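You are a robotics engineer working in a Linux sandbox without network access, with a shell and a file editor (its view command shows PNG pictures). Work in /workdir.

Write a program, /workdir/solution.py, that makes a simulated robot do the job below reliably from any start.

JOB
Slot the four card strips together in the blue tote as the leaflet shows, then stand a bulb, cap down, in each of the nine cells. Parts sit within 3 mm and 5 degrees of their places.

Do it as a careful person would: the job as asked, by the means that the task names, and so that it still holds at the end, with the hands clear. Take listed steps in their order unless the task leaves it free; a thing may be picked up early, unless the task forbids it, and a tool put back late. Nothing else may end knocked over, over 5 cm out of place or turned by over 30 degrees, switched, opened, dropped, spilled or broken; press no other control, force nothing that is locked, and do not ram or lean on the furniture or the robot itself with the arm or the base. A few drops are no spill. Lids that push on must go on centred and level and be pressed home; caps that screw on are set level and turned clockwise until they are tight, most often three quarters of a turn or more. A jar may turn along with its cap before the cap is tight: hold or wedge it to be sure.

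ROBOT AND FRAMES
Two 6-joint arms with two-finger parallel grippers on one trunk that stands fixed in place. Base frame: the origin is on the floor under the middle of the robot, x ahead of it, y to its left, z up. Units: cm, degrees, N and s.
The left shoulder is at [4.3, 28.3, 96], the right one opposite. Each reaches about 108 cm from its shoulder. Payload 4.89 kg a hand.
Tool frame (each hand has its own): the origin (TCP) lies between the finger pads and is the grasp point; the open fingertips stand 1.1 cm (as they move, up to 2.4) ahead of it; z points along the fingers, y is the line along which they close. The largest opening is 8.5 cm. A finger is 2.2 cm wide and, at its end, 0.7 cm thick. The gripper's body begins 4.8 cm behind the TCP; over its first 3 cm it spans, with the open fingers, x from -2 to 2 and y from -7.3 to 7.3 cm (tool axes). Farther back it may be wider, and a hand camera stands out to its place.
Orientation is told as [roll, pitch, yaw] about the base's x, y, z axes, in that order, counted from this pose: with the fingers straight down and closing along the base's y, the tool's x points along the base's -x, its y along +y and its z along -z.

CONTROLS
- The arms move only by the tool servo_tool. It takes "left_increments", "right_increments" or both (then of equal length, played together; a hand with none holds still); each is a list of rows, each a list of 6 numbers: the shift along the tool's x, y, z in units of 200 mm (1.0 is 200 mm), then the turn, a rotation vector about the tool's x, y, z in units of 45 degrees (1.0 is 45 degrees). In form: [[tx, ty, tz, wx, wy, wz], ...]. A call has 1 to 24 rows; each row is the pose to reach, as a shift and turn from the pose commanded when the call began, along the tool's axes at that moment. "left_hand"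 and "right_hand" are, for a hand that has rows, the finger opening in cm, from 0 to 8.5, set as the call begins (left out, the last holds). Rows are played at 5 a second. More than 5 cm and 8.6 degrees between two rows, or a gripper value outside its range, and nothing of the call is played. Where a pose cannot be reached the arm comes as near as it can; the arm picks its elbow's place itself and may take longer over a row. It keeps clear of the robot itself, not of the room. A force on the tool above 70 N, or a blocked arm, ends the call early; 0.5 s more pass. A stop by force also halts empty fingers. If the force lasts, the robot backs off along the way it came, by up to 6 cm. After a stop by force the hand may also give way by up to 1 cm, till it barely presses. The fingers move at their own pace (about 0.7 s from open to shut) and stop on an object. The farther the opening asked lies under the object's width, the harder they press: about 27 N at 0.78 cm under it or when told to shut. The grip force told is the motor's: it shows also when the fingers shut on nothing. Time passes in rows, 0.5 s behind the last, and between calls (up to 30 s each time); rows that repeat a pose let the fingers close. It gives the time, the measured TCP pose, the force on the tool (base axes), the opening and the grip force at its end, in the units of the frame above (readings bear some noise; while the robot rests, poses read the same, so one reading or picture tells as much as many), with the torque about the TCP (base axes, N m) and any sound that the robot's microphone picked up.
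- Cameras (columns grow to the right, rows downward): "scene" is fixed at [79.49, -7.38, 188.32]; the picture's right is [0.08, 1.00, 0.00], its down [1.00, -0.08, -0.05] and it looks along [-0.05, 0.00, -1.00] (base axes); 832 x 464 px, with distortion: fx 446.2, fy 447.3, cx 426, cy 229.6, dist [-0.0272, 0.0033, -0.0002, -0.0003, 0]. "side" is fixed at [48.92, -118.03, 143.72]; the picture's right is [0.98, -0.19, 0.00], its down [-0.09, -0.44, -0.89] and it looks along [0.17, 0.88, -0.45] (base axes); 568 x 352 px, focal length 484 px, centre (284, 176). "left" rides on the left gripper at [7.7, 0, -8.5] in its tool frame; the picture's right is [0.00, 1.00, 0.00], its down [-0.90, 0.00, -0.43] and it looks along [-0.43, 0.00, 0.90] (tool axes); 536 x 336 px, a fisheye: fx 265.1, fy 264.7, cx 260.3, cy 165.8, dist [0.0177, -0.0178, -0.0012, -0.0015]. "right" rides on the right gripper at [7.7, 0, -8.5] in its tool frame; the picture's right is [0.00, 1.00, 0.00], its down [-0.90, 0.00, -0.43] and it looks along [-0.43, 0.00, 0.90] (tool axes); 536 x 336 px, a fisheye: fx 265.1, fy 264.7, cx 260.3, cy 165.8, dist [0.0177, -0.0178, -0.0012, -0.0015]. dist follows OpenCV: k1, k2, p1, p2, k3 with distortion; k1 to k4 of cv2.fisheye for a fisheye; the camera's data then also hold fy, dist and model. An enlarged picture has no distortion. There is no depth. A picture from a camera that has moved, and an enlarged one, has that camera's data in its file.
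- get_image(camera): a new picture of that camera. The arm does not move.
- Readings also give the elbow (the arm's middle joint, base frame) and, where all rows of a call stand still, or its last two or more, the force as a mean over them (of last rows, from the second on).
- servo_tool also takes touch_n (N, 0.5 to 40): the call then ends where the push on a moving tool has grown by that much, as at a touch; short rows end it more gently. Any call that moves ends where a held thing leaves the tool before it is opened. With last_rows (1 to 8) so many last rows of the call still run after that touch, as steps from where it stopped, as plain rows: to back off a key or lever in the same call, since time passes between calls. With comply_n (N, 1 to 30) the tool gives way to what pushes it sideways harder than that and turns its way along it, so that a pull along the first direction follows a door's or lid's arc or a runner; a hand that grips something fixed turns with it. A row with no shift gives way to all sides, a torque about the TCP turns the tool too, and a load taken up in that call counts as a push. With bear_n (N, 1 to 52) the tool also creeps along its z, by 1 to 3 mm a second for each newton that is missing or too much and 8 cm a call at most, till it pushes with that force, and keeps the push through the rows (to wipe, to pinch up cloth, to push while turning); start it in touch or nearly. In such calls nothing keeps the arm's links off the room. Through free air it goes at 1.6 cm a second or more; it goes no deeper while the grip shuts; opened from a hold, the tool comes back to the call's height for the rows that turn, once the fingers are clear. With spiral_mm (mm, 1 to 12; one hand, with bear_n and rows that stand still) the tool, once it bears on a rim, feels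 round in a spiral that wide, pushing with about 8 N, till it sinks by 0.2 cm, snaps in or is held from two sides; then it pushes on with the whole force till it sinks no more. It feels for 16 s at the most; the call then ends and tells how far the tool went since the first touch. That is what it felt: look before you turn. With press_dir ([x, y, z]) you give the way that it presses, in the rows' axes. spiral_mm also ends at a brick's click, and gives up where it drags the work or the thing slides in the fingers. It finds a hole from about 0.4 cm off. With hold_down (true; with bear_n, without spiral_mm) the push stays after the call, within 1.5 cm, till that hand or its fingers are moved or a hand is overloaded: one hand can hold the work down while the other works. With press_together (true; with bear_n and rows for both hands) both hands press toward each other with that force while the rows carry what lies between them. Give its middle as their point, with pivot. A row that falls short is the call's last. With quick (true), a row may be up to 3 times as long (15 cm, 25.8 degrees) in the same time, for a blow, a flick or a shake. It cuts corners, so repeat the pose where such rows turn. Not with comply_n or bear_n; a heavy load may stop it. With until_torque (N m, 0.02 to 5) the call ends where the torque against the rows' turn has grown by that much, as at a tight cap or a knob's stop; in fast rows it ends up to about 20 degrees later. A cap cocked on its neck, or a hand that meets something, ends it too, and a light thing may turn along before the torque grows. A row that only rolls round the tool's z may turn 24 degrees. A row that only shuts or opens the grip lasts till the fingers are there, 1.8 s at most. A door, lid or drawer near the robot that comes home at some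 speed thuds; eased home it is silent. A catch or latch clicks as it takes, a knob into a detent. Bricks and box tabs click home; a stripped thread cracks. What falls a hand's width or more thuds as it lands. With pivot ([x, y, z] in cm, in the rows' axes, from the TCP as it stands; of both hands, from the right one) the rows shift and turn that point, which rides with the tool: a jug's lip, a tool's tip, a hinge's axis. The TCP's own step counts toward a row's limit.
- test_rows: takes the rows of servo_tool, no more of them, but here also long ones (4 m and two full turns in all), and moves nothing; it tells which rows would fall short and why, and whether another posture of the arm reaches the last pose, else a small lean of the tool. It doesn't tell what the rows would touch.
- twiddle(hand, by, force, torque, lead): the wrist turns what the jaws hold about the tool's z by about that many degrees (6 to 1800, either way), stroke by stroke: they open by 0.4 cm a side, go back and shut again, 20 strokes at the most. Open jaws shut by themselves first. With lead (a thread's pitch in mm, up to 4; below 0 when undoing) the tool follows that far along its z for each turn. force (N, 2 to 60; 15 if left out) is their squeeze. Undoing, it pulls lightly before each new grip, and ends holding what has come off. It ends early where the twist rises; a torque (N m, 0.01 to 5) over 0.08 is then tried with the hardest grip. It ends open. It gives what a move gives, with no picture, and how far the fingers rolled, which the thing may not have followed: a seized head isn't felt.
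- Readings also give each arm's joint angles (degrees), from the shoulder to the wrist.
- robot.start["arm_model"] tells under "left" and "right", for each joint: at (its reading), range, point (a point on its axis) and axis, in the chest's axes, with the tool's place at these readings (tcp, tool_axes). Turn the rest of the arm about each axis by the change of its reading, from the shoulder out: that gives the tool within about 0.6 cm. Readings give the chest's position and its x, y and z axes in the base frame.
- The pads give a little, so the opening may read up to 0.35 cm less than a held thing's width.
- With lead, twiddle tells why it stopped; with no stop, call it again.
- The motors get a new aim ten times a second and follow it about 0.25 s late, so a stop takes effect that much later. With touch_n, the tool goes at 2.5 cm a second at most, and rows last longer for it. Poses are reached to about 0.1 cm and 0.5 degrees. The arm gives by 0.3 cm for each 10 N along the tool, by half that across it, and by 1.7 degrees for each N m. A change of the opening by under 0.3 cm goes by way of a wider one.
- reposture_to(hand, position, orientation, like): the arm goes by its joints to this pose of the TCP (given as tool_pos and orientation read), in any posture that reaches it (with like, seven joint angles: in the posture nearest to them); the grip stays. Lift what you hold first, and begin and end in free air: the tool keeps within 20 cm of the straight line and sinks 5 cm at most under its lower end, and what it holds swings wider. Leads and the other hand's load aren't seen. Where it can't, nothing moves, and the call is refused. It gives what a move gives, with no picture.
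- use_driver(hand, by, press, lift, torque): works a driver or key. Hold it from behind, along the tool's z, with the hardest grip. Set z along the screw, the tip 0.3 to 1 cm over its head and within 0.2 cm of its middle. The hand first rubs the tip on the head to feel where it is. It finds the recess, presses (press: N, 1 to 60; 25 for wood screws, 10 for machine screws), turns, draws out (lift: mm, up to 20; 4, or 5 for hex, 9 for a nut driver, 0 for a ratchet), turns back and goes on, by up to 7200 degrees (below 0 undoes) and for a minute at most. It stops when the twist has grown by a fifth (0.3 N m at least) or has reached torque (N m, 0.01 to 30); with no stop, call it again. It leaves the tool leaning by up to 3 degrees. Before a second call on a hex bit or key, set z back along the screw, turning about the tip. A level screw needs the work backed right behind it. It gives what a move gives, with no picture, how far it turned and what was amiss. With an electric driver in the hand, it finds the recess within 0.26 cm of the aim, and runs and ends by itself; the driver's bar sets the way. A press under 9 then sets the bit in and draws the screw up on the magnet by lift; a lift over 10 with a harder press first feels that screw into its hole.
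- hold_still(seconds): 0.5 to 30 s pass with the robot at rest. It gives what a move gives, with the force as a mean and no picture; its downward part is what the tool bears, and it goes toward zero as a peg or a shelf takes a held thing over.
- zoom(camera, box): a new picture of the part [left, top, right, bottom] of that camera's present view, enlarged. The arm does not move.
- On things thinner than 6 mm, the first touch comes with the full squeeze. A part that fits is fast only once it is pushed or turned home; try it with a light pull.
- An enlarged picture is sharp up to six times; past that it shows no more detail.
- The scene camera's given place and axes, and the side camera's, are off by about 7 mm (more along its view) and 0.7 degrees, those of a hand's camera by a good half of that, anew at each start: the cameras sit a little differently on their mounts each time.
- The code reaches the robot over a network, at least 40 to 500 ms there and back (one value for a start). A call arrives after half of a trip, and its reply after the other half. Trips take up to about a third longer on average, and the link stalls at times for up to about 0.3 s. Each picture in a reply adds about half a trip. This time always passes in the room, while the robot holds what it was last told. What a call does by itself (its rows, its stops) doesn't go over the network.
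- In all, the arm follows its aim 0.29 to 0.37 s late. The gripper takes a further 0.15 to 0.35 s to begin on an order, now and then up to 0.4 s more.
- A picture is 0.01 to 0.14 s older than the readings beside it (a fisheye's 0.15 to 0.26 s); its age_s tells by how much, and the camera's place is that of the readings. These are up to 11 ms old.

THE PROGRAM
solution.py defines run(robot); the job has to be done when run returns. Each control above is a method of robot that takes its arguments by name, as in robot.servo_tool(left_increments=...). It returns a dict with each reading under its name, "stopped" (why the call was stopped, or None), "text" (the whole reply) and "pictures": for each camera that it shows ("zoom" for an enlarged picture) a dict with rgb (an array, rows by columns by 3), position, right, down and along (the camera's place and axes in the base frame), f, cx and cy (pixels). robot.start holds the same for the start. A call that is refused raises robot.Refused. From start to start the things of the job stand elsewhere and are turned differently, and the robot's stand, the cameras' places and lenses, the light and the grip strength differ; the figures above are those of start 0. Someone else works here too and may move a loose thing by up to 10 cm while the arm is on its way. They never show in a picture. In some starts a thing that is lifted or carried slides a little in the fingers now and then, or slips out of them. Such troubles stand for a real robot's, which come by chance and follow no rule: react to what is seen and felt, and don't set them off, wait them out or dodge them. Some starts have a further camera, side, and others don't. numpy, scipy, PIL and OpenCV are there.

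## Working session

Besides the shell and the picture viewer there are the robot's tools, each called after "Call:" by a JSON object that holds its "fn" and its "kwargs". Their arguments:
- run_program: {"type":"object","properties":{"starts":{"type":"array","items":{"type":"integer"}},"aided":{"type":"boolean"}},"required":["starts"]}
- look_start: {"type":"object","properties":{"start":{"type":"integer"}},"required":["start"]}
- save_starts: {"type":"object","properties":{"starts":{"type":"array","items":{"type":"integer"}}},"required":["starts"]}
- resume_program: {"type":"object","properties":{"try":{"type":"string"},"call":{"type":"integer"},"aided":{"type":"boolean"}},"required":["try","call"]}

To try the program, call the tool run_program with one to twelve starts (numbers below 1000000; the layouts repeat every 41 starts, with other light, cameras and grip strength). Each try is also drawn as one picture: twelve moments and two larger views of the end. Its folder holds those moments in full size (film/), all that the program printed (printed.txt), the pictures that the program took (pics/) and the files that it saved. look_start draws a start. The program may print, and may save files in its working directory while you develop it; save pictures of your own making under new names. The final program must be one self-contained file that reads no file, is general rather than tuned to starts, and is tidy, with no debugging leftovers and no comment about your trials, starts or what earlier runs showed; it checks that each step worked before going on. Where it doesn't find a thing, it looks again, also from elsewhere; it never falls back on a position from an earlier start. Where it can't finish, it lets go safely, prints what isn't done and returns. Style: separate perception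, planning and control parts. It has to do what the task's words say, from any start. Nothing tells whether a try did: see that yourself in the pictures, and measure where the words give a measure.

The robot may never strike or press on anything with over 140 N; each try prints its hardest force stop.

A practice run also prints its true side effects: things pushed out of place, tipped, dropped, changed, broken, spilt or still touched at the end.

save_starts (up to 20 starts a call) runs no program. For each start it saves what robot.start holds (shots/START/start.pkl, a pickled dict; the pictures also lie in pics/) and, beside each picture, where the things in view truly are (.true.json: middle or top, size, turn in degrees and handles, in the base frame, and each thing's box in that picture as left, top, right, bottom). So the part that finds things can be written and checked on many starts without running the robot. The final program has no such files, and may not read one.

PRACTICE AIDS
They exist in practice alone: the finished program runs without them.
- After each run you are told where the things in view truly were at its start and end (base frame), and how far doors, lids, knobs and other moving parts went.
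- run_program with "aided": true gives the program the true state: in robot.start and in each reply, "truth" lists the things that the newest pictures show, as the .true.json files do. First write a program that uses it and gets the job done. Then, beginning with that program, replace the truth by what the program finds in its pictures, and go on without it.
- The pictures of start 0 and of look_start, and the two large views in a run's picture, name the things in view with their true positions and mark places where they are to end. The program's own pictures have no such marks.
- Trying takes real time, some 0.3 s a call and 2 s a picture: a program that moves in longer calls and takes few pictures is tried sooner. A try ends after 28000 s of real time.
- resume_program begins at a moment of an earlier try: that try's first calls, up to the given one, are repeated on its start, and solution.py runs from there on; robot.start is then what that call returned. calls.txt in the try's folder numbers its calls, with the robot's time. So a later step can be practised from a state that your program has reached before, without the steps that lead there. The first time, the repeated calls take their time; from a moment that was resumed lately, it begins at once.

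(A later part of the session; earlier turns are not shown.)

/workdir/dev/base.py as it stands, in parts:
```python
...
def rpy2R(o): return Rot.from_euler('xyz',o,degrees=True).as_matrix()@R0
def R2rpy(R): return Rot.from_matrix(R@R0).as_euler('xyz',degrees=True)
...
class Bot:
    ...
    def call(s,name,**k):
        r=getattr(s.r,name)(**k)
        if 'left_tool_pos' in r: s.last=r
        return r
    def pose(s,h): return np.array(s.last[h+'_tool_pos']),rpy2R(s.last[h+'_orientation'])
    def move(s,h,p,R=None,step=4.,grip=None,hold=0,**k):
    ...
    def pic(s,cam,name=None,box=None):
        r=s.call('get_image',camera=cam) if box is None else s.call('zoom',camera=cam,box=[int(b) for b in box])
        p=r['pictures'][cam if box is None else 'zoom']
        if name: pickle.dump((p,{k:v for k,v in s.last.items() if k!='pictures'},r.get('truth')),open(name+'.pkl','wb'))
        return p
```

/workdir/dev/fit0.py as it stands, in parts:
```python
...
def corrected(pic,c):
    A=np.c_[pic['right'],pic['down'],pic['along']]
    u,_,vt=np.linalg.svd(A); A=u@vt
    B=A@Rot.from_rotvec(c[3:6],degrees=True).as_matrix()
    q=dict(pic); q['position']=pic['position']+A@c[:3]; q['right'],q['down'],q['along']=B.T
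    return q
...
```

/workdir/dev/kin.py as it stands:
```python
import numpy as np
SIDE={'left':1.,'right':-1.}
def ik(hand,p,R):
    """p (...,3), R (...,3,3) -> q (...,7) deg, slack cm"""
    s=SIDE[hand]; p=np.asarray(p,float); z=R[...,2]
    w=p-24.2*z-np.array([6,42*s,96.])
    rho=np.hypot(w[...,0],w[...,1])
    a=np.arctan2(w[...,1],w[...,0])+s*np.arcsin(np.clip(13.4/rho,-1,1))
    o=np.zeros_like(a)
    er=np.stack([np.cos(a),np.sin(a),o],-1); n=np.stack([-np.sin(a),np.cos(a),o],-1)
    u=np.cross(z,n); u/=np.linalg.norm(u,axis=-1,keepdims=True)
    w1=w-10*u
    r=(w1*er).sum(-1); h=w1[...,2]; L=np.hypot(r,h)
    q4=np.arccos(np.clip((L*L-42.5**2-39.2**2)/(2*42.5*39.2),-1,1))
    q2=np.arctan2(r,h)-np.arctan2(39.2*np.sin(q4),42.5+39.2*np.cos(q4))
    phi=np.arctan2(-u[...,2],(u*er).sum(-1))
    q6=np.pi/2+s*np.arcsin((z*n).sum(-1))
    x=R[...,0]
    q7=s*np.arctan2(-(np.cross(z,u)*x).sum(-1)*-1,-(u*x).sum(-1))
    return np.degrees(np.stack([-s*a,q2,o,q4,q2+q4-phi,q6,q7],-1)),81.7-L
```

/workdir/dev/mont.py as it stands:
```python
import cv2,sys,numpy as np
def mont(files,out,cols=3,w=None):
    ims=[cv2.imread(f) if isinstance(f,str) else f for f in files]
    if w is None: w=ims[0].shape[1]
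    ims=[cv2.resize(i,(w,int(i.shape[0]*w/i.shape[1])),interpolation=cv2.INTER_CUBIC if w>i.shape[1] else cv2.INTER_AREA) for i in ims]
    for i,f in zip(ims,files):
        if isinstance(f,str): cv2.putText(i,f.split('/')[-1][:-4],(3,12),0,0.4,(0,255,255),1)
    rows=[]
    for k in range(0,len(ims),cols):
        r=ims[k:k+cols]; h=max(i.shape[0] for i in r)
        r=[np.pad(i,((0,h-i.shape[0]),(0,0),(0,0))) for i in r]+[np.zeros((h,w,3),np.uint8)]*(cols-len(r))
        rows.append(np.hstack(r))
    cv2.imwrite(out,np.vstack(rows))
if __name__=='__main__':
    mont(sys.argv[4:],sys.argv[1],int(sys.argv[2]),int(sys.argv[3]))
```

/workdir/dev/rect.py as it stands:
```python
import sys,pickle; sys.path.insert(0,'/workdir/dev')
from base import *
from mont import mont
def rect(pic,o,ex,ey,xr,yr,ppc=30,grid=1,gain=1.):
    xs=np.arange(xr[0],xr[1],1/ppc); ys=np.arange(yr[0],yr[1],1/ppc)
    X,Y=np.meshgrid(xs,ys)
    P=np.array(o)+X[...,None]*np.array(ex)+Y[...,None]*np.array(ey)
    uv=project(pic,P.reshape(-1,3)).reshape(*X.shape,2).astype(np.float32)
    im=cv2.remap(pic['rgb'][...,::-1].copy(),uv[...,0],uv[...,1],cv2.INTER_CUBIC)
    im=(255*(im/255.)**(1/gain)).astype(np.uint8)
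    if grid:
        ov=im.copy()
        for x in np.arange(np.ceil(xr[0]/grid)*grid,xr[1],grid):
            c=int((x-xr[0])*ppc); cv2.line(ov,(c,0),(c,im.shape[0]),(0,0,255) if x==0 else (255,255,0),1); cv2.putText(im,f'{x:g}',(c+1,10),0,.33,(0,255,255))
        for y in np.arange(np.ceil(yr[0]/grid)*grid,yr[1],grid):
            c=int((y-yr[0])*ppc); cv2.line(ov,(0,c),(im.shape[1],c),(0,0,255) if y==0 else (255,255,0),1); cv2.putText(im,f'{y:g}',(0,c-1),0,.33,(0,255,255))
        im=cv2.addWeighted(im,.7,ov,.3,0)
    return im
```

```bash
cd /workdir; python3 - <<'E'
import sys,json; sys.path.insert(0,'dev')
from fit0 import *
L=lambda n: pickle.load(open(f'runs/005_start0/{n}.pkl','rb'))[0]
def J(n):
    p=json.load(open(f'runs/004_start0/pics/{n}.json')); p={k:np.array(v) if isinstance(v,list) else v for k,v in p.items()}; p['rgb']=cv2.imread(f'runs/004_start0/pics/{n}.png')[...,::-1]; return p
def C(p,h):
    q=corrected(p,{'l':np.array([-0.171,-0.193,-0.497,0.016,-0.05,-0.58]),'r':np.array([0.689,-0.119,0.113,-0.143,0.338,0.757])}[h]); q['cx']-=.5;q['cy']-=.5; return q
a=rect(C(J('016_zoom'),'l'),[78.69+11.5,1.255,74],[0,1,0],[0,0,1],(1,6.5),(-.5,7),70,.5,1.8)[::-1]
b=rect(C(L('bulb0_z0'),'r'),[61.5,-30.8,74],[0,1,0],[0,0,1],(-3,3),(-1.5,10),46,1,1)[::-1]
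u=np.array([np.cos(np.radians(28)),np.sin(np.radians(28)),0])
c=rect(C(J('026_left'),'l'),[71.43,39.62,74],u,[0,0,1],(-13,13),(0,8),32,1,1)[::-1]
d=rect(C(J('020_left'),'l'),[78.5,26.4,74],u,[0,0,1],(-13,13),(0,8),32,1,1)[::-1]
cv2.imwrite('view/a.png',np.hstack([a[:512],b[:512],np.vstack([c,d])[:512]]))
E
```

```text
(no output)
```

View /workdir/view/a.png

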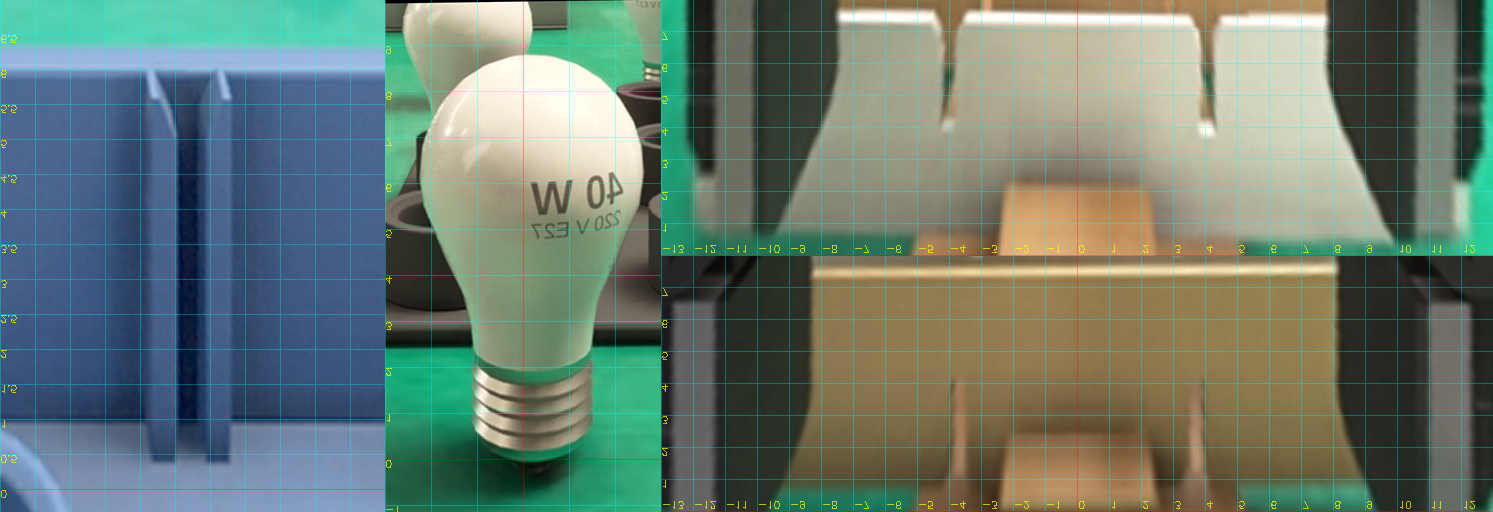

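```bash
cd /workdir; cat dev/base.py dev/kin.py > solution.py; cat >> solution.py <<'E'
CAM=np.array([7.7,0,-8.5]); AL=np.array([-.431,0,.9023])
def view(target,dist,yaw,pitch,roll=0):
    R=Rot.from_euler('z',yaw,degrees=True).as_matrix()@rpy2R([roll,pitch,0])
    return np.array(target)-R@(CAM+dist*AL),R
np.set_printoptions(precision=2,suppress=True)
def run(robot):
    b=Bot(robot)
    def go(h,p,R,tag='',n=1,**k):
        for i in range(n):
            r=b.move(h,p,R,**k)
            p1,R1=b.pose(h)
            print(tag,r['t'],p1-p,Rot.from_matrix(R1@R.T).as_rotvec(degrees=True),r['stopped'],r[h+'_contact_force'],r[h+'_gripper_width'],r[h+'_finger_force'],[l for l in r['text'].split('\n') if not any(w in l for w in['_tool_pos','_orient','contact_f','_torque','gripper_w','finger_f','joint','_elbow','chest','t: ','mean f'])])
        return r
    h='left'; T=np.array([78.7,1.25])
    for k,(xy,dst,yaw) in enumerate([((76.2,30.8),(0,-3.7),0),((71.43,39.62),(0,3.7),0),((78.5,26.4),(4,0),-90),((73.8,35.2),(-4,0),-90)]):
        R=rpy2R([0,0,28])
        go(h,np.r_[xy,88],R,'above',3 if k==0 else 2,grip=3.)
        if k==0: b.pic(h,'pre')
        go(h,np.r_[xy,81.6],R,'down',2,step=1.5)
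        go(h,np.r_[xy,81.6],R,'close',grip=0.,hold=5)
        go(h,np.r_[xy,92],R,'lift',step=1.5)
        R=rpy2R([0,0,yaw]); d=T+dst
        go(h,np.r_[d,92],R,'carry')
        go(h,np.r_[d,(87.4 if k<2 else 88.6)],R,'hover',2)
        p,Rv=view(np.r_[d,81],34,90 if k<2 else 10,-30)
        b.move('right',p,Rv,hold=2)
        b.pic('right',f'obs{k}'); b.pic(h,f'own{k}')
        if k in(0,2):
            b.pic('right',f'obs{k}_z',[130,50,400,270]); b.pic(h,f'own{k}_z',[190,0,330,250])
        go(h,np.r_[d,80.8],R,'insert',step=.5,touch_n=8)
        p1,_=b.pose(h)
        r=b.call('hold_still',seconds=.6); print(r[h+'_mean force'],r[h+'_torque'])
        go(h,p1,R,'open',grip=2.,hold=4)
        go(h,p1+[0,0,10],R,'up',step=2)
        b.move('right',[55,-30,100],rpy2R([0,0,0]))
    p,R=view(np.r_[T,78],28,0,0); b.move(h,p,R,hold=2,grip=8.5); b.pic(h,'strips')
    b.move(h,[55,35,100],rpy2R([0,0,0]))
    h='right'
    for k,(xyz,dst) in enumerate([((61.5,-30.8,74),(8,7.4)),((77.4,-33.5,74.6),(0,0)),((60.6,-15.8,74),(-8,-7.4))]):
        R=rpy2R([0,0,0]); g=np.array(xyz)+[0,0,6.4+1.4]
        go(h,g+[0,0,8],R,'above',2,grip=7.5)
        go(h,g,R,'down',2,step=1.5)
        b.pic(h,f'bpre{k}')
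        go(h,g,R,'close',grip=[0,4.4,4.0][k],hold=6)
        go(h,g+[0,0,12],R,'lift',step=2)
        R=rpy2R([0,0,45]); d=T+dst
        go(h,np.r_[d,94],R,'carry',2)
        if k==0:
            p,Rv=view(np.r_[d,90],28,-70,-55); b.move('left',p,Rv,hold=2); b.pic('left','bobs',[200,80,330,250]); b.move('left',[55,35,100],rpy2R([0,0,0]))
        go(h,np.r_[d,85.5],R,'hover',2,step=1.5)
        b.pic(h,f'bown{k}');b.pic(h,f'bown{k}_z',[190,130,330,300])
        go(h,np.r_[d,81.7],R,'insert',step=.5,touch_n=4)
        p1,_=b.pose(h)
        go(h,p1,R,'open',grip=5.5,hold=4)
        go(h,p1+[0,0,10],R,'up',step=2)
    p,R=view(np.r_[T,78],28,0,0); b.move(h,p,R,hold=2,grip=8.5); b.pic(h,'bulbs')
E
```

```text
(no output)
```

Call:
{"fn": "run_program", "kwargs": {"starts": [0], "aided": true}}

```text
start 0: the program ran to its end; ended at 199 s after 130 calls; force stops 0; side effects: bulk bulb broken; picture: runs/006_start0/film.png
truly, at the start (base frame, cm): divider tote middle [78.7, 1.2, 76.8], turned 180.0 degrees; white partition strip middle [71.4, 39.6, 78.1], turned 28.0 degrees; brown partition strip middle [73.8, 35.2, 78.1], turned 28.0 degrees; white partition strip middle [76.2, 30.8, 78.1], turned 28.0 degrees; brown partition strip middle [78.5, 26.4, 78.1], turned 28.0 degrees; pearl bulb middle [91.9, -15.3, 78.4], turned -171.0 degrees; pearl bulb middle [93.8, -24.3, 78.4], turned -66.0 degrees; pearl bulb middle [77.4, -33.5, 79.0], turned 4.0 degrees; pearl bulb middle [61.0, -0.6, 78.4], turned 65.0 degrees; pearl bulb middle [61.5, -30.8, 78.4], turned -115.0 degrees; pearl bulb middle [94.8, -35.6, 78.4], turned 14.0 degrees; pearl bulb middle [69.5, -17.5, 79.0], turned 132.0 degrees; pearl bulb middle [60.6, -15.8, 78.4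], turned 110.0 degrees; pearl bulb middle [80.7, -42.5, 78.4], turned -2.0 degrees; strip holder middle [75.0, 33.0, 75.3], turned -62.0 degrees; bulb carrier middle [77.5, -25.5, 75.4], turned -90.0 degrees
truly, at the end (base frame, cm): divider tote middle [78.8, 1.5, 76.8], turned 179.0 degrees; white partition strip middle [73.9, 28.7, 76.6], turned 25.0 degrees; brown partition strip middle [73.3, 2.9, 81.2], turned -92.0 degrees; white partition strip middle [77.4, -3.6, 80.4], turned 1.0 degrees; brown partition strip middle [82.0, 0.5, 80.3], turned -93.0 degrees; pearl bulb middle [91.9, -15.3, 78.4], turned -171.0 degrees; pearl bulb middle [93.8, -24.3, 78.4], turned -66.0 degrees; pearl bulb middle [75.6, -0.5, 77.4], turned 154.0 degrees; pearl bulb middle [61.0, -0.6, 78.4], turned 65.0 degrees; pearl bulb middle [77.0, 4.4, 76.4], turned -107.0 degrees; pearl bulb middle [94.8, -35.6, 78.4], turned 14.0 degrees; pearl bulb middle [69.5, -17.5, 79.0], turned 132.0 degrees; pearl bulb middle [752.9, -1628.5, -6002.3], turned 159.0 degrees; pearl bulb middle [80.7, -42.5, 78.4], turned -2.0 degrees; strip holder middle [75.0, 33.0, 75.3], turned -62.0 degrees; bulb carrier middle [77.5, -25.5, 75.4], turned -90.0 degrees
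21  0.21 -0.4 ] None [0.6, -0.2, -1.0] 4.84 9.7 []
carry 165.9 [0.02 0.04 0.  ] [-0.21 -0.21 -0.  ] None [0.1, -0.2, 0.3] 4.84 9.0 []
hover 167.9 [0.06 0.06 0.42] [ 0.49 -0.35  0.  ] None [0.8, 3.0, 8.5] 4.84 9.3 []
hover 168.8 [ 0.05 -0.04  0.04] [0.14 0.   0.1 ] None [2.5, 4.1, 7.6] 4.84 8.5 []
insert 170.9 [-0.11 -0.22  1.96] [-0.21  0.35  0.1 ] stopped in row 5 (right hand): the force on the tool changed by as much as was asked; the commanded pose now lies on the row's line, as far along as the tool got [-0.2, -0.6, 1.0] 4.84 8.5 ["stopped in row 5 (right hand): the force on the tool changed by as much as was asked; the commanded pose now lies on the row's line, as far along as the tool got"]
open 172.7 [0.   0.01 0.  ] [-0.14  0.28  0.1 ] None [0.5, -0.3, 0.0] 5.54 0.1 []
up 174.6 [-0.02 -0.03 -0.01] [-0.14 -0.14  0.1 ] None [0.3, 0.1, 0.1] 5.54 0.0 []
above 176.7 [-0.25  0.37 -0.03] [ 0.2 -0.3 -0.5] None [0.0, 0.6, -0.1] 7.5 0.0 []
above 177.7 [ 0.02  0.   -0.02] [ 0.1  0.3 -0. ] None [0.0, -0.3, 0.7] 7.5 0.1 []
down 179.6 [ 0.22 -0.16  0.06] [ 0.  -0.1  0. ] None [-0.2, 0.2, 0.3] 7.5 0.2 []
down 180.5 [-0.04 -0.03 -0.06] [ 0.  -0.1  0. ] None [0.2, 0.0, 0.3] 7.5 0.0 []
close 182.9 [-0.03 -0.02  0.06] [ 0.1  0.4 -0. ] None [0.9, -0.1, 1.5] 4.83 21.2 []
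lift 184.8 [ 0.09 -0.02  0.02] [ 0.  -0.1  0. ] None [-1.8, 0.2, -1.0] 4.83 20.8 []
carry 186.8 [-0.13  0.21 -0.03] [-0.35 -0.07  0.3 ] None [-0.2, 0.5, -0.3] 4.83 21.2 []
carry 187.7 [-0.02  0.    0.02] [ 0.14 -0.14  0.2 ] None [-0.9, -0.4, 0.5] 4.83 21.3 []
hover 190.2 [ 0.15 -0.57  0.79] [ 0.85 -0.43 -0.5 ] None [-3.0, -15.9, 17.4] 8.03 14.8 []
hover 191.1 [ 0.09 -0.54  0.58] [ 0.28 -0.14  0.1 ] None [-3.6, -30.0, 29.4] 8.07 14.6 []
insert 192.7 [ 0.13 -0.52  4.42] [ 0.71 -0.28  0.  ] stopped in row 2 (right hand): the force on the tool changed by as much as was asked; the commanded pose now lies on the row's line, as far along as the tool got [0.0, -2.5, 4.9] 7.93 14.4 ["stopped in row 2 (right hand): the force on the tool changed by as much as was asked; the commanded pose now lies on the row's line, as far along as the tool got"]
open 195.0 [-0.01 -0.04  0.09] [-0.21  0.21 -0.2 ] None [-0.4, -4.4, 4.6] 7.86 14.5 []
up 196.6 [-0.04  0.1  -3.38] [-0.21  0.07  0.  ] stopped in row 5 (right hand): the held thing left the tool; the commanded pose is now the measured one [0.1, -0.3, 0.1] 5.5 0.0 ['stopped in row 5 (right hand): the held thing left the tool; the commanded pose is now the measured one']
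```

```bash
cd /workdir; head -62 runs/006_start0/printed.txt | cut -c1-150 | sed 's/; the commanded.*//'; python3 - <<'E'
import sys,pickle; sys.path.insert(0,'dev')
from mont import *
L=lambda n: pickle.load(open(f'runs/006_start0/{n}.pkl','rb'))[0]['rgb'][...,::-1].copy()
mont([L(n) for n in ['pre','obs0','own0','obs1','own1','obs2','obs0_z','own0_z','strips']],'view/a.png',3,536)
E
```

```text
above 1.9 [-0.07 -0.09 -0.04] [0.08 0.27 0.1 ] None [0.6, 0.1, -0.4] 3.04 0.0 []
above 2.9 [-0.05  0.    0.07] [0.  0.  0.1] None [0.7, 0.0, 0.3] 3.04 0.0 []
above 3.8 [ 0.08 -0.01 -0.02] [0.09 0.05 0.1 ] None [-0.1, -0.1, -0.4] 3.04 0.0 []
down 5.8 [-0.06  0.01  0.03] [ 0.01 -0.45 -0.4 ] None [0.6, 0.1, -0.3] 3.04 0.1 []
down 6.7 [ 0.03 -0.02 -0.09] [0.09 0.05 0.1 ] None [-0.5, 0.0, -0.3] 3.04 0.0 []
close 8.7 [-0.06  0.08  0.03] [-0.49  0.08  0.1 ] None [-0.4, -0.9, 0.5] 0.31 21.9 []
lift 10.8 [ 0.2 -0.1  0. ] [ 0.05 -0.09  0.  ] None [0.1, -0.4, 0.7] 0.31 21.7 []
carry 13.4 [-0.15  0.06 -0.19] [ 0.4  0.2 -0.1] None [1.0, -1.2, 0.3] 0.31 22.0 []
hover 14.5 [ 0.09 -0.02  0.01] [-0.3 -0.1 -0.1] None [0.4, -0.4, 1.1] 0.31 22.2 []
hover 15.4 [ 0.01  0.02 -0.02] [ 0.2 -0.2 -0.1] None [0.2, 0.0, -0.1] 0.31 21.7 []
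insert 21.8 [ 0.01 -0.04  4.85] [ 0.1  0.2 -0.2] stopped in row 6 (left hand): the force on the tool changed by as much as was asked
[0.16, 0.12, -0.06] [0.04, 0.05, 0.02]
open 24.8 [-0.08 -0.04  0.02] [0.1 0.2 0.4] None [0.7, 0.6, -0.2] 2.01 0.0 []
up 26.5 [0.24 0.27 0.02] [-0.  -0.4 -0.2] None [-0.3, -0.5, -0.6] 2.01 0.1 []
above 32.5 [-0.38 -0.05 -0.19] [-0.49 -0.15  0.  ] None [0.3, -0.7, 0.2] 3.0 0.0 []
above 33.5 [0.12 0.   0.04] [ 0.26  0.36 -0.  ] None [-0.5, -1.3, 0.5] 3.0 0.1 []
down 35.2 [ 0.08 -0.05 -0.07] [ 0.14 -0.04  0.  ] None [0.7, -0.2, 0.0] 3.0 0.1 []
down 36.1 [-0.03 -0.06  0.02] [ 0.14 -0.04  0.  ] None [-0.3, -0.7, 0.0] 3.0 0.1 []
close 38.1 [-0.03 -0.05  0.01] [-0.36  0.04  0.  ] None [-0.9, 0.0, -0.5] 0.27 21.6 []
lift 40.2 [-0.01  0.07  0.07] [ 0.18 -0.13  0.  ] None [-0.3, -0.5, -0.6] 0.27 21.4 []
carry 42.4 [-2.3  10.73  0.1 ] [0.1  0.01 8.8 ] stopped in row 8 (left hand): the held thing left the tool
hover 43.7 [ 0.    0.26 -0.19] [0.3 0.3 0.3] None [0.6, -0.8, 0.4] 0.01 22.0 []
hover 44.6 [0.   0.05 0.1 ] [-0.  -0.5 -0.2] None [0.1, 0.1, 1.1] 0.01 21.9 []
insert 52.2 [-0.04 -0.03  0.1 ] [-0.5  0.1 -0.2] None [-1.0, 0.9, 0.9] 0.01 21.8 []
[-0.17, -0.07, 0.15] [0.0, 0.0, -0.01]
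open 55.2 [0. 0. 0.] [-0.   0.1  0.3] None [-0.7, -0.7, -0.5] 1.99 0.0 []
up 57.1 [-0.03 -0.06 -0.06] [0.  0.  0.3] None [0.3, 0.1, 0.3] 1.99 0.1 []
above 62.3 [ 0.06 -0.12  0.07] [-0.04 -0.14 -0.5 ] None [-0.6, -0.2, 0.7] 2.98 0.0 []
above 63.2 [0.07 0.08 0.04] [ 0.05 -0.09  0.  ] None [0.2, -0.3, 0.5] 2.98 0.1 []
down 64.9 [-0.02  0.06  0.02] [ 0.05 -0.09  0.  ] None [0.4, 0.3, -1.0] 2.98 0.2 []
down 65.9 [ 0.06  0.06 -0.09] [ 0.05 -0.09  0.  ] None [-0.4, 0.2, 0.5] 2.98 0.0 []
close 67.8 [-0.02 -0.04  0.01] [ 0.04  0.36 -0.  ] None [-0.2, -0.2, -0.4] 0.29 21.6 []
lift 69.9 [-0.03 -0.16 -0.02] [ 0.05 -0.09  0.  ] None [-0.4, 0.2, -0.9] 0.29 21.7 []
carry 73.6 [0.15 0.18 0.02] [0.1 0.1 0.2] None [0.1, 1.1, -0.1] 0.29 22.1 []
hover 74.7 [ 0.06 -0.04 -0.03] [ 0.1 -0.1 -0.1] None [0.5, -0.4, -0.9] 0.29 21.7 []
hover 75.6 [-0.02  0.06  0.06] [ 0.1 -0.2 -0.2] None [0.1, -0.2, -0.7] 0.29 21.7 []
insert 81.4 [-0.1  -0.03  5.78] [-0.3 -0.3 -0.2] stopped in row 7 (left hand): the force on the tool changed by as much as was asked
[0.09, -0.01, 0.14] [-0.02, -0.01, -0.02]
open 84.4 [0.02 0.01 0.  ] [0.3 0.2 0.3] None [-0.7, -0.6, 0.3] 2.01 0.1 []
up 86.4 [0.03 0.03 0.11] [-0.2  0.2 -0.1] None [-0.1, 0.4, -0.1] 2.01 0.0 []
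above 92.4 [-0.11 -0.1  -0.04] [-0.18 -0.09  0.4 ] None [-0.2, 0.5, -0.8] 3.01 0.1 []
above 93.3 [-0.13  0.09 -0.04] [ 0.36 -0.04 -0.2 ] None [0.6, 0.3, 0.0] 3.01 0.0 []
down 95.1 [-0.01 -0.01 -0.01] [-0.14  0.04 -0.2 ] None [-0.2, -0.1, -0.5] 3.01 0.1 []
down 96.1 [-0.02  0.    0.  ] [-0.14  0.04 -0.2 ] None [0.3, -0.3, -0.3] 3.01 0.0 []
close 98.1 [ 0.09 -0.01  0.  ] [-0.14  0.04  0.3 ] None [-0.1, -0.3, -0.7] 0.28 21.5 []
lift 100.2 [ 0.   -0.07  0.05] [ 0.36 -0.03  0.3 ] None [-0.7, -0.3, 0.6] 0.28 22.2 []
carry 104.0 [-0.1   0.13 -0.09] [-0.3  0.1 -0.2] None [0.2, 0.3, -0.4] 0.28 21.6 []
hover 104.9 [0.15 0.11 0.02] [ 0.2 -0.  -0.1] None [0.8, -0.2, 0.7] 0.28 22.0 []
hover 105.8 [-0.12 -0.09 -0.06] [ 0.2  0.1 -0.1] None [0.2, 0.3, -0.2] 0.28 22.1 []
insert 110.5 [-0.13 -0.17  7.15] [ 0.2  0.1 -0.1] stopped in row 4 (left hand): the force on the tool changed by as much as was asked
[-0.09, 0.06, 0.3] [0.01, 0.0, 0.03]
open 113.4 [ 0.   -0.01 -0.01] [0. 0. 0.] None [0.2, -1.1, -1.3] 1.99 0.1 []
up 115.3 [-0.13  0.1   0.01] [ 0.  -0.1  0.1] None [-0.5, -0.3, -1.2] 1.99 0.0 []
above 125.8 [-0.07  0.05  0.08] [-0.   0.1  0.1] None [0.6, -0.5, 0.2] 7.53 0.1 []
above 126.8 [ 0.03 -0.05  0.  ] [ 0.  -0.1  0.1] None [-0.2, 0.5, 0.3] 7.53 0.1 []
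down 128.7 [ 0.1  -0.03 -0.22] [-0.  -0.1 -0.4] None [-0.7, 1.1, 0.4] 7.53 0.1 []
down 129.6 [ 0.    0.08 -0.03] [ 0.  -0.1  0.1] None [-0.8, 0.1, 0.4] 7.53 0.2 []
close 132.0 [ 0.   -0.05  0.08] [ 0.  -0.1  0.1] None [-0.4, -0.2, 0.9] 4.8 26.6 []
lift 133.9 [-0.23 -0.05  0.01] [ 0.  -0.1  0.1] None [0.2, -0.1, -0.7] 4.8 27.3 []
carry 137.0 [-3.27 -5.42 -0.21] [ 0.   0.  -6.3] None [0.6, 0.5, -0.5] 4.8 27.1 []
carry 137.9 [-3.26 -5.33 -0.21] [ 0.07 -0.07 -6.4 ] None [0.3, -0.2, 0.0] 4.8 27.4 []
hover 145.5 [-3.   -4.68  7.04] [ 0.47 -0.52 -5.4 ] None [0.0, -0.5, -1.0] 4.8 26.4 []
```

View /workdir/view/a.png

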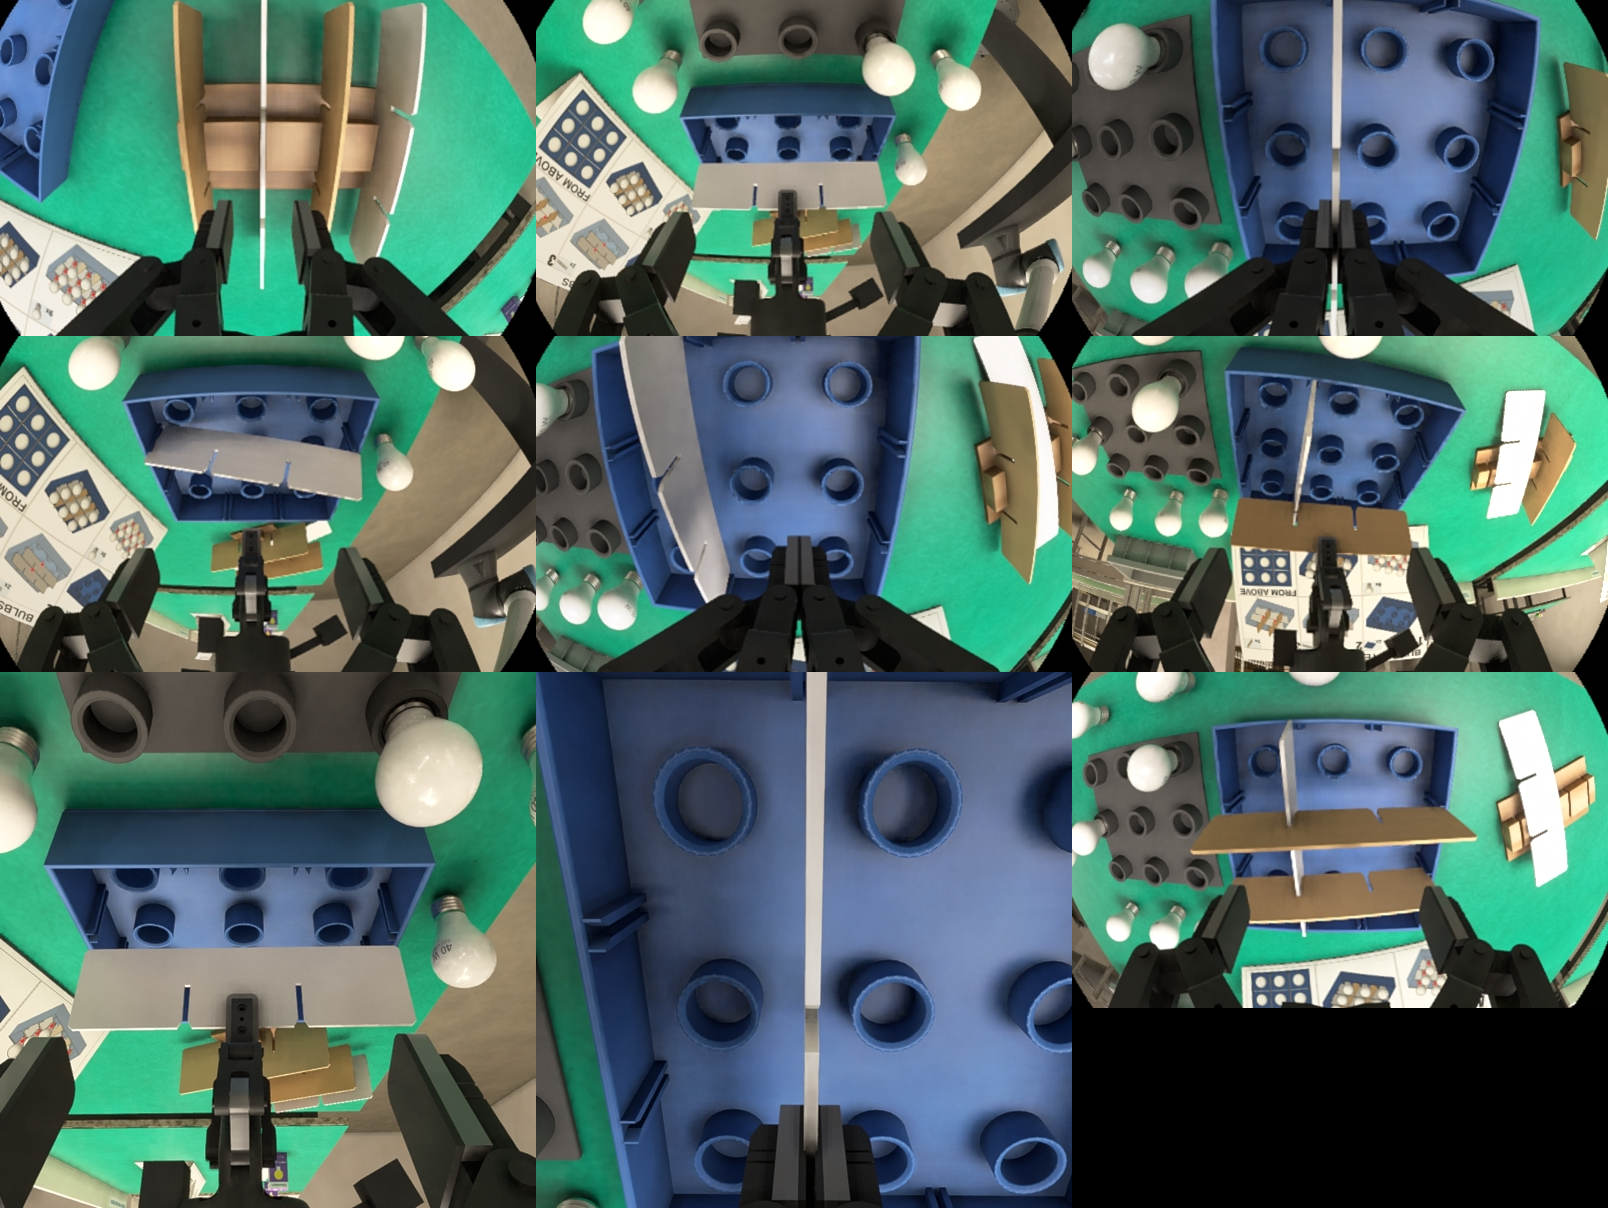

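```bash
cd /workdir; cat > dev/bot2.py <<'E'
class Bot2(Bot):
    def __init__(s,robot):
        super().__init__(robot); s.cmd={h:Bot.pose(s,h) for h in('left','right')}
    def move(s,h,p,R=None,step=4.,grip=None,hold=0,**k):
        while True:
            p0,Ra=s.cmd[h]
            if R is None: R=Ra
            d=Ra.T@(np.array(p)-p0); w=Rot.from_matrix(Ra.T@R).as_rotvec(degrees=True)
            n=int(max(1,np.ceil(np.linalg.norm(d)/step),np.ceil(np.linalg.norm(w)/8)))
            m=min(n,24-hold)
            rows=[list(np.r_[d*(i+1)/n/20,w*(i+1)/n/45]) for i in range(m)]
            rows+=[rows[-1]]*hold
            a={h+'_increments':[[float(x) for x in r] for r in rows]}
            if grip is not None: a[h+'_hand']=grip
            r=s.call('servo_tool',**a,**k)
            s.cmd[h]=(p0+Ra@d*m/n,Ra@Rot.from_rotvec(w*m/n,degrees=True).as_matrix())
            if r['stopped'] or 'out of reach' in r['text']: s.cmd[h]=s.pose(h); return r
            if m==n: return r
E
cat dev/base.py dev/kin.py dev/bot2.py > solution.py; cat >> solution.py <<'E'
np.set_printoptions(precision=2,suppress=True)
def run(robot):
    b=Bot2(robot); errs=[]
    def go(h,p,R,tag='',**k):
        r=b.move(h,p,R,**k)
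        p1,R1=b.pose(h)
        e=np.r_[p1-p,Rot.from_matrix(R1@R.T).as_rotvec(degrees=True)]
        if r['stopped']: print('   STOP',tag,r['t'],r['stopped'][:70],[l for l in r['text'].split('\n') if 'sound' in l or 'heard' in l])
        else: errs.append(e)
        open('log.txt','a').write(f"{tag} {r['t']} {e} {r[h+'_gripper_width']} {r[h+'_finger_force']}\n")
        return r
    def rel(h,name,r):
        p1,R1=b.pose(h)
        c=[t for t in r['truth'] if name in t['name']]
        t=min(c,key=lambda t:np.linalg.norm(t['centre']-p1))
        return np.r_[R1.T@(t['centre']-p1),t['tilt'],(t['yaw']-R2rpy(R1)[2]+90)%180-90]
    T=robot.start['truth']
    tote=[t for t in T if 'tote' in t['name']][0]
    def trip(h,name,p,R,g0,g1,up):
        go(h,p+[0,0,up],R,'above',grip=g0); go(h,p,R,'down',step=2); r=go(h,p,R,'close',grip=g1,hold=5)
        a=rel(h,name,r); out=[]
        d=np.r_[min(tote['centre'][0],80),tote['centre'][1],p[2]+up]
        for tag,q in [('lift',p+[0,0,up]),('carry',d),('low',d-[0,0,2]),('rise',d),('back',p+[0,0,up])]:
            r=go(h,q,R,tag,step=3)
            if r['stopped']:
                r=b.call('hold_still',seconds=1.5); r=b.call('get_image',camera='scene')
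                print('   LOST',name,[(t['centre'],t['tilt']) for t in r['truth'] if name in t['name'] and not any(np.allclose(t['centre'],o['centre'],atol=.8) for o in T)]); go(h,p+[0,0,up],R,grip=g0); return
            e=rel(h,name,r)-a
            if abs(e[:3]).max()>.16 or abs(e[3])>1.5: print('   slide',name,tag,r['t'],e); a=a+e
        e=rel(h,name,r)
        go(h,p+[0,0,e[2]-(3.3-.6 if 'strip' in name else 3.0)]*np.array(1)+[0,0,.05],R,'put',step=1.5,touch_n=5); p1=b.cmd[h][0]
        go(h,p1,R,'open',grip=g0,hold=4); go(h,p1+[0,0,up],R,'up')
    n=0
    for t in [t for t in T if 'partition' in t['name']]:
        p=np.array(t['centre'])+[0,0,3.3-.6]; R=rpy2R([0,0,t['yaw']])
        trip('left','partition strip',p,R,3.,0.,11); n+=1
    b.move('left',[55,35,100],rpy2R([0,0,0]))
    for t in [t for t in T if 'pearl' in t['name'] and t['tilt']<2]:
        p=np.array(t['centre'])+[0,0,3.0]; R=rpy2R([0,0,0])
        if ik('right',p+[0,0,11],R)[1]<1 or any(0<np.linalg.norm(np.subtract(o['centre'],t['centre']))<7.5 for o in T if 'pearl' in o['name']): continue
        trip('right','pearl',p,R,7.,0.,11); n+=1
    print(n,'trips; err rms',np.sqrt(np.mean(np.square(errs),0)))
E
```

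```text
(no output)
```

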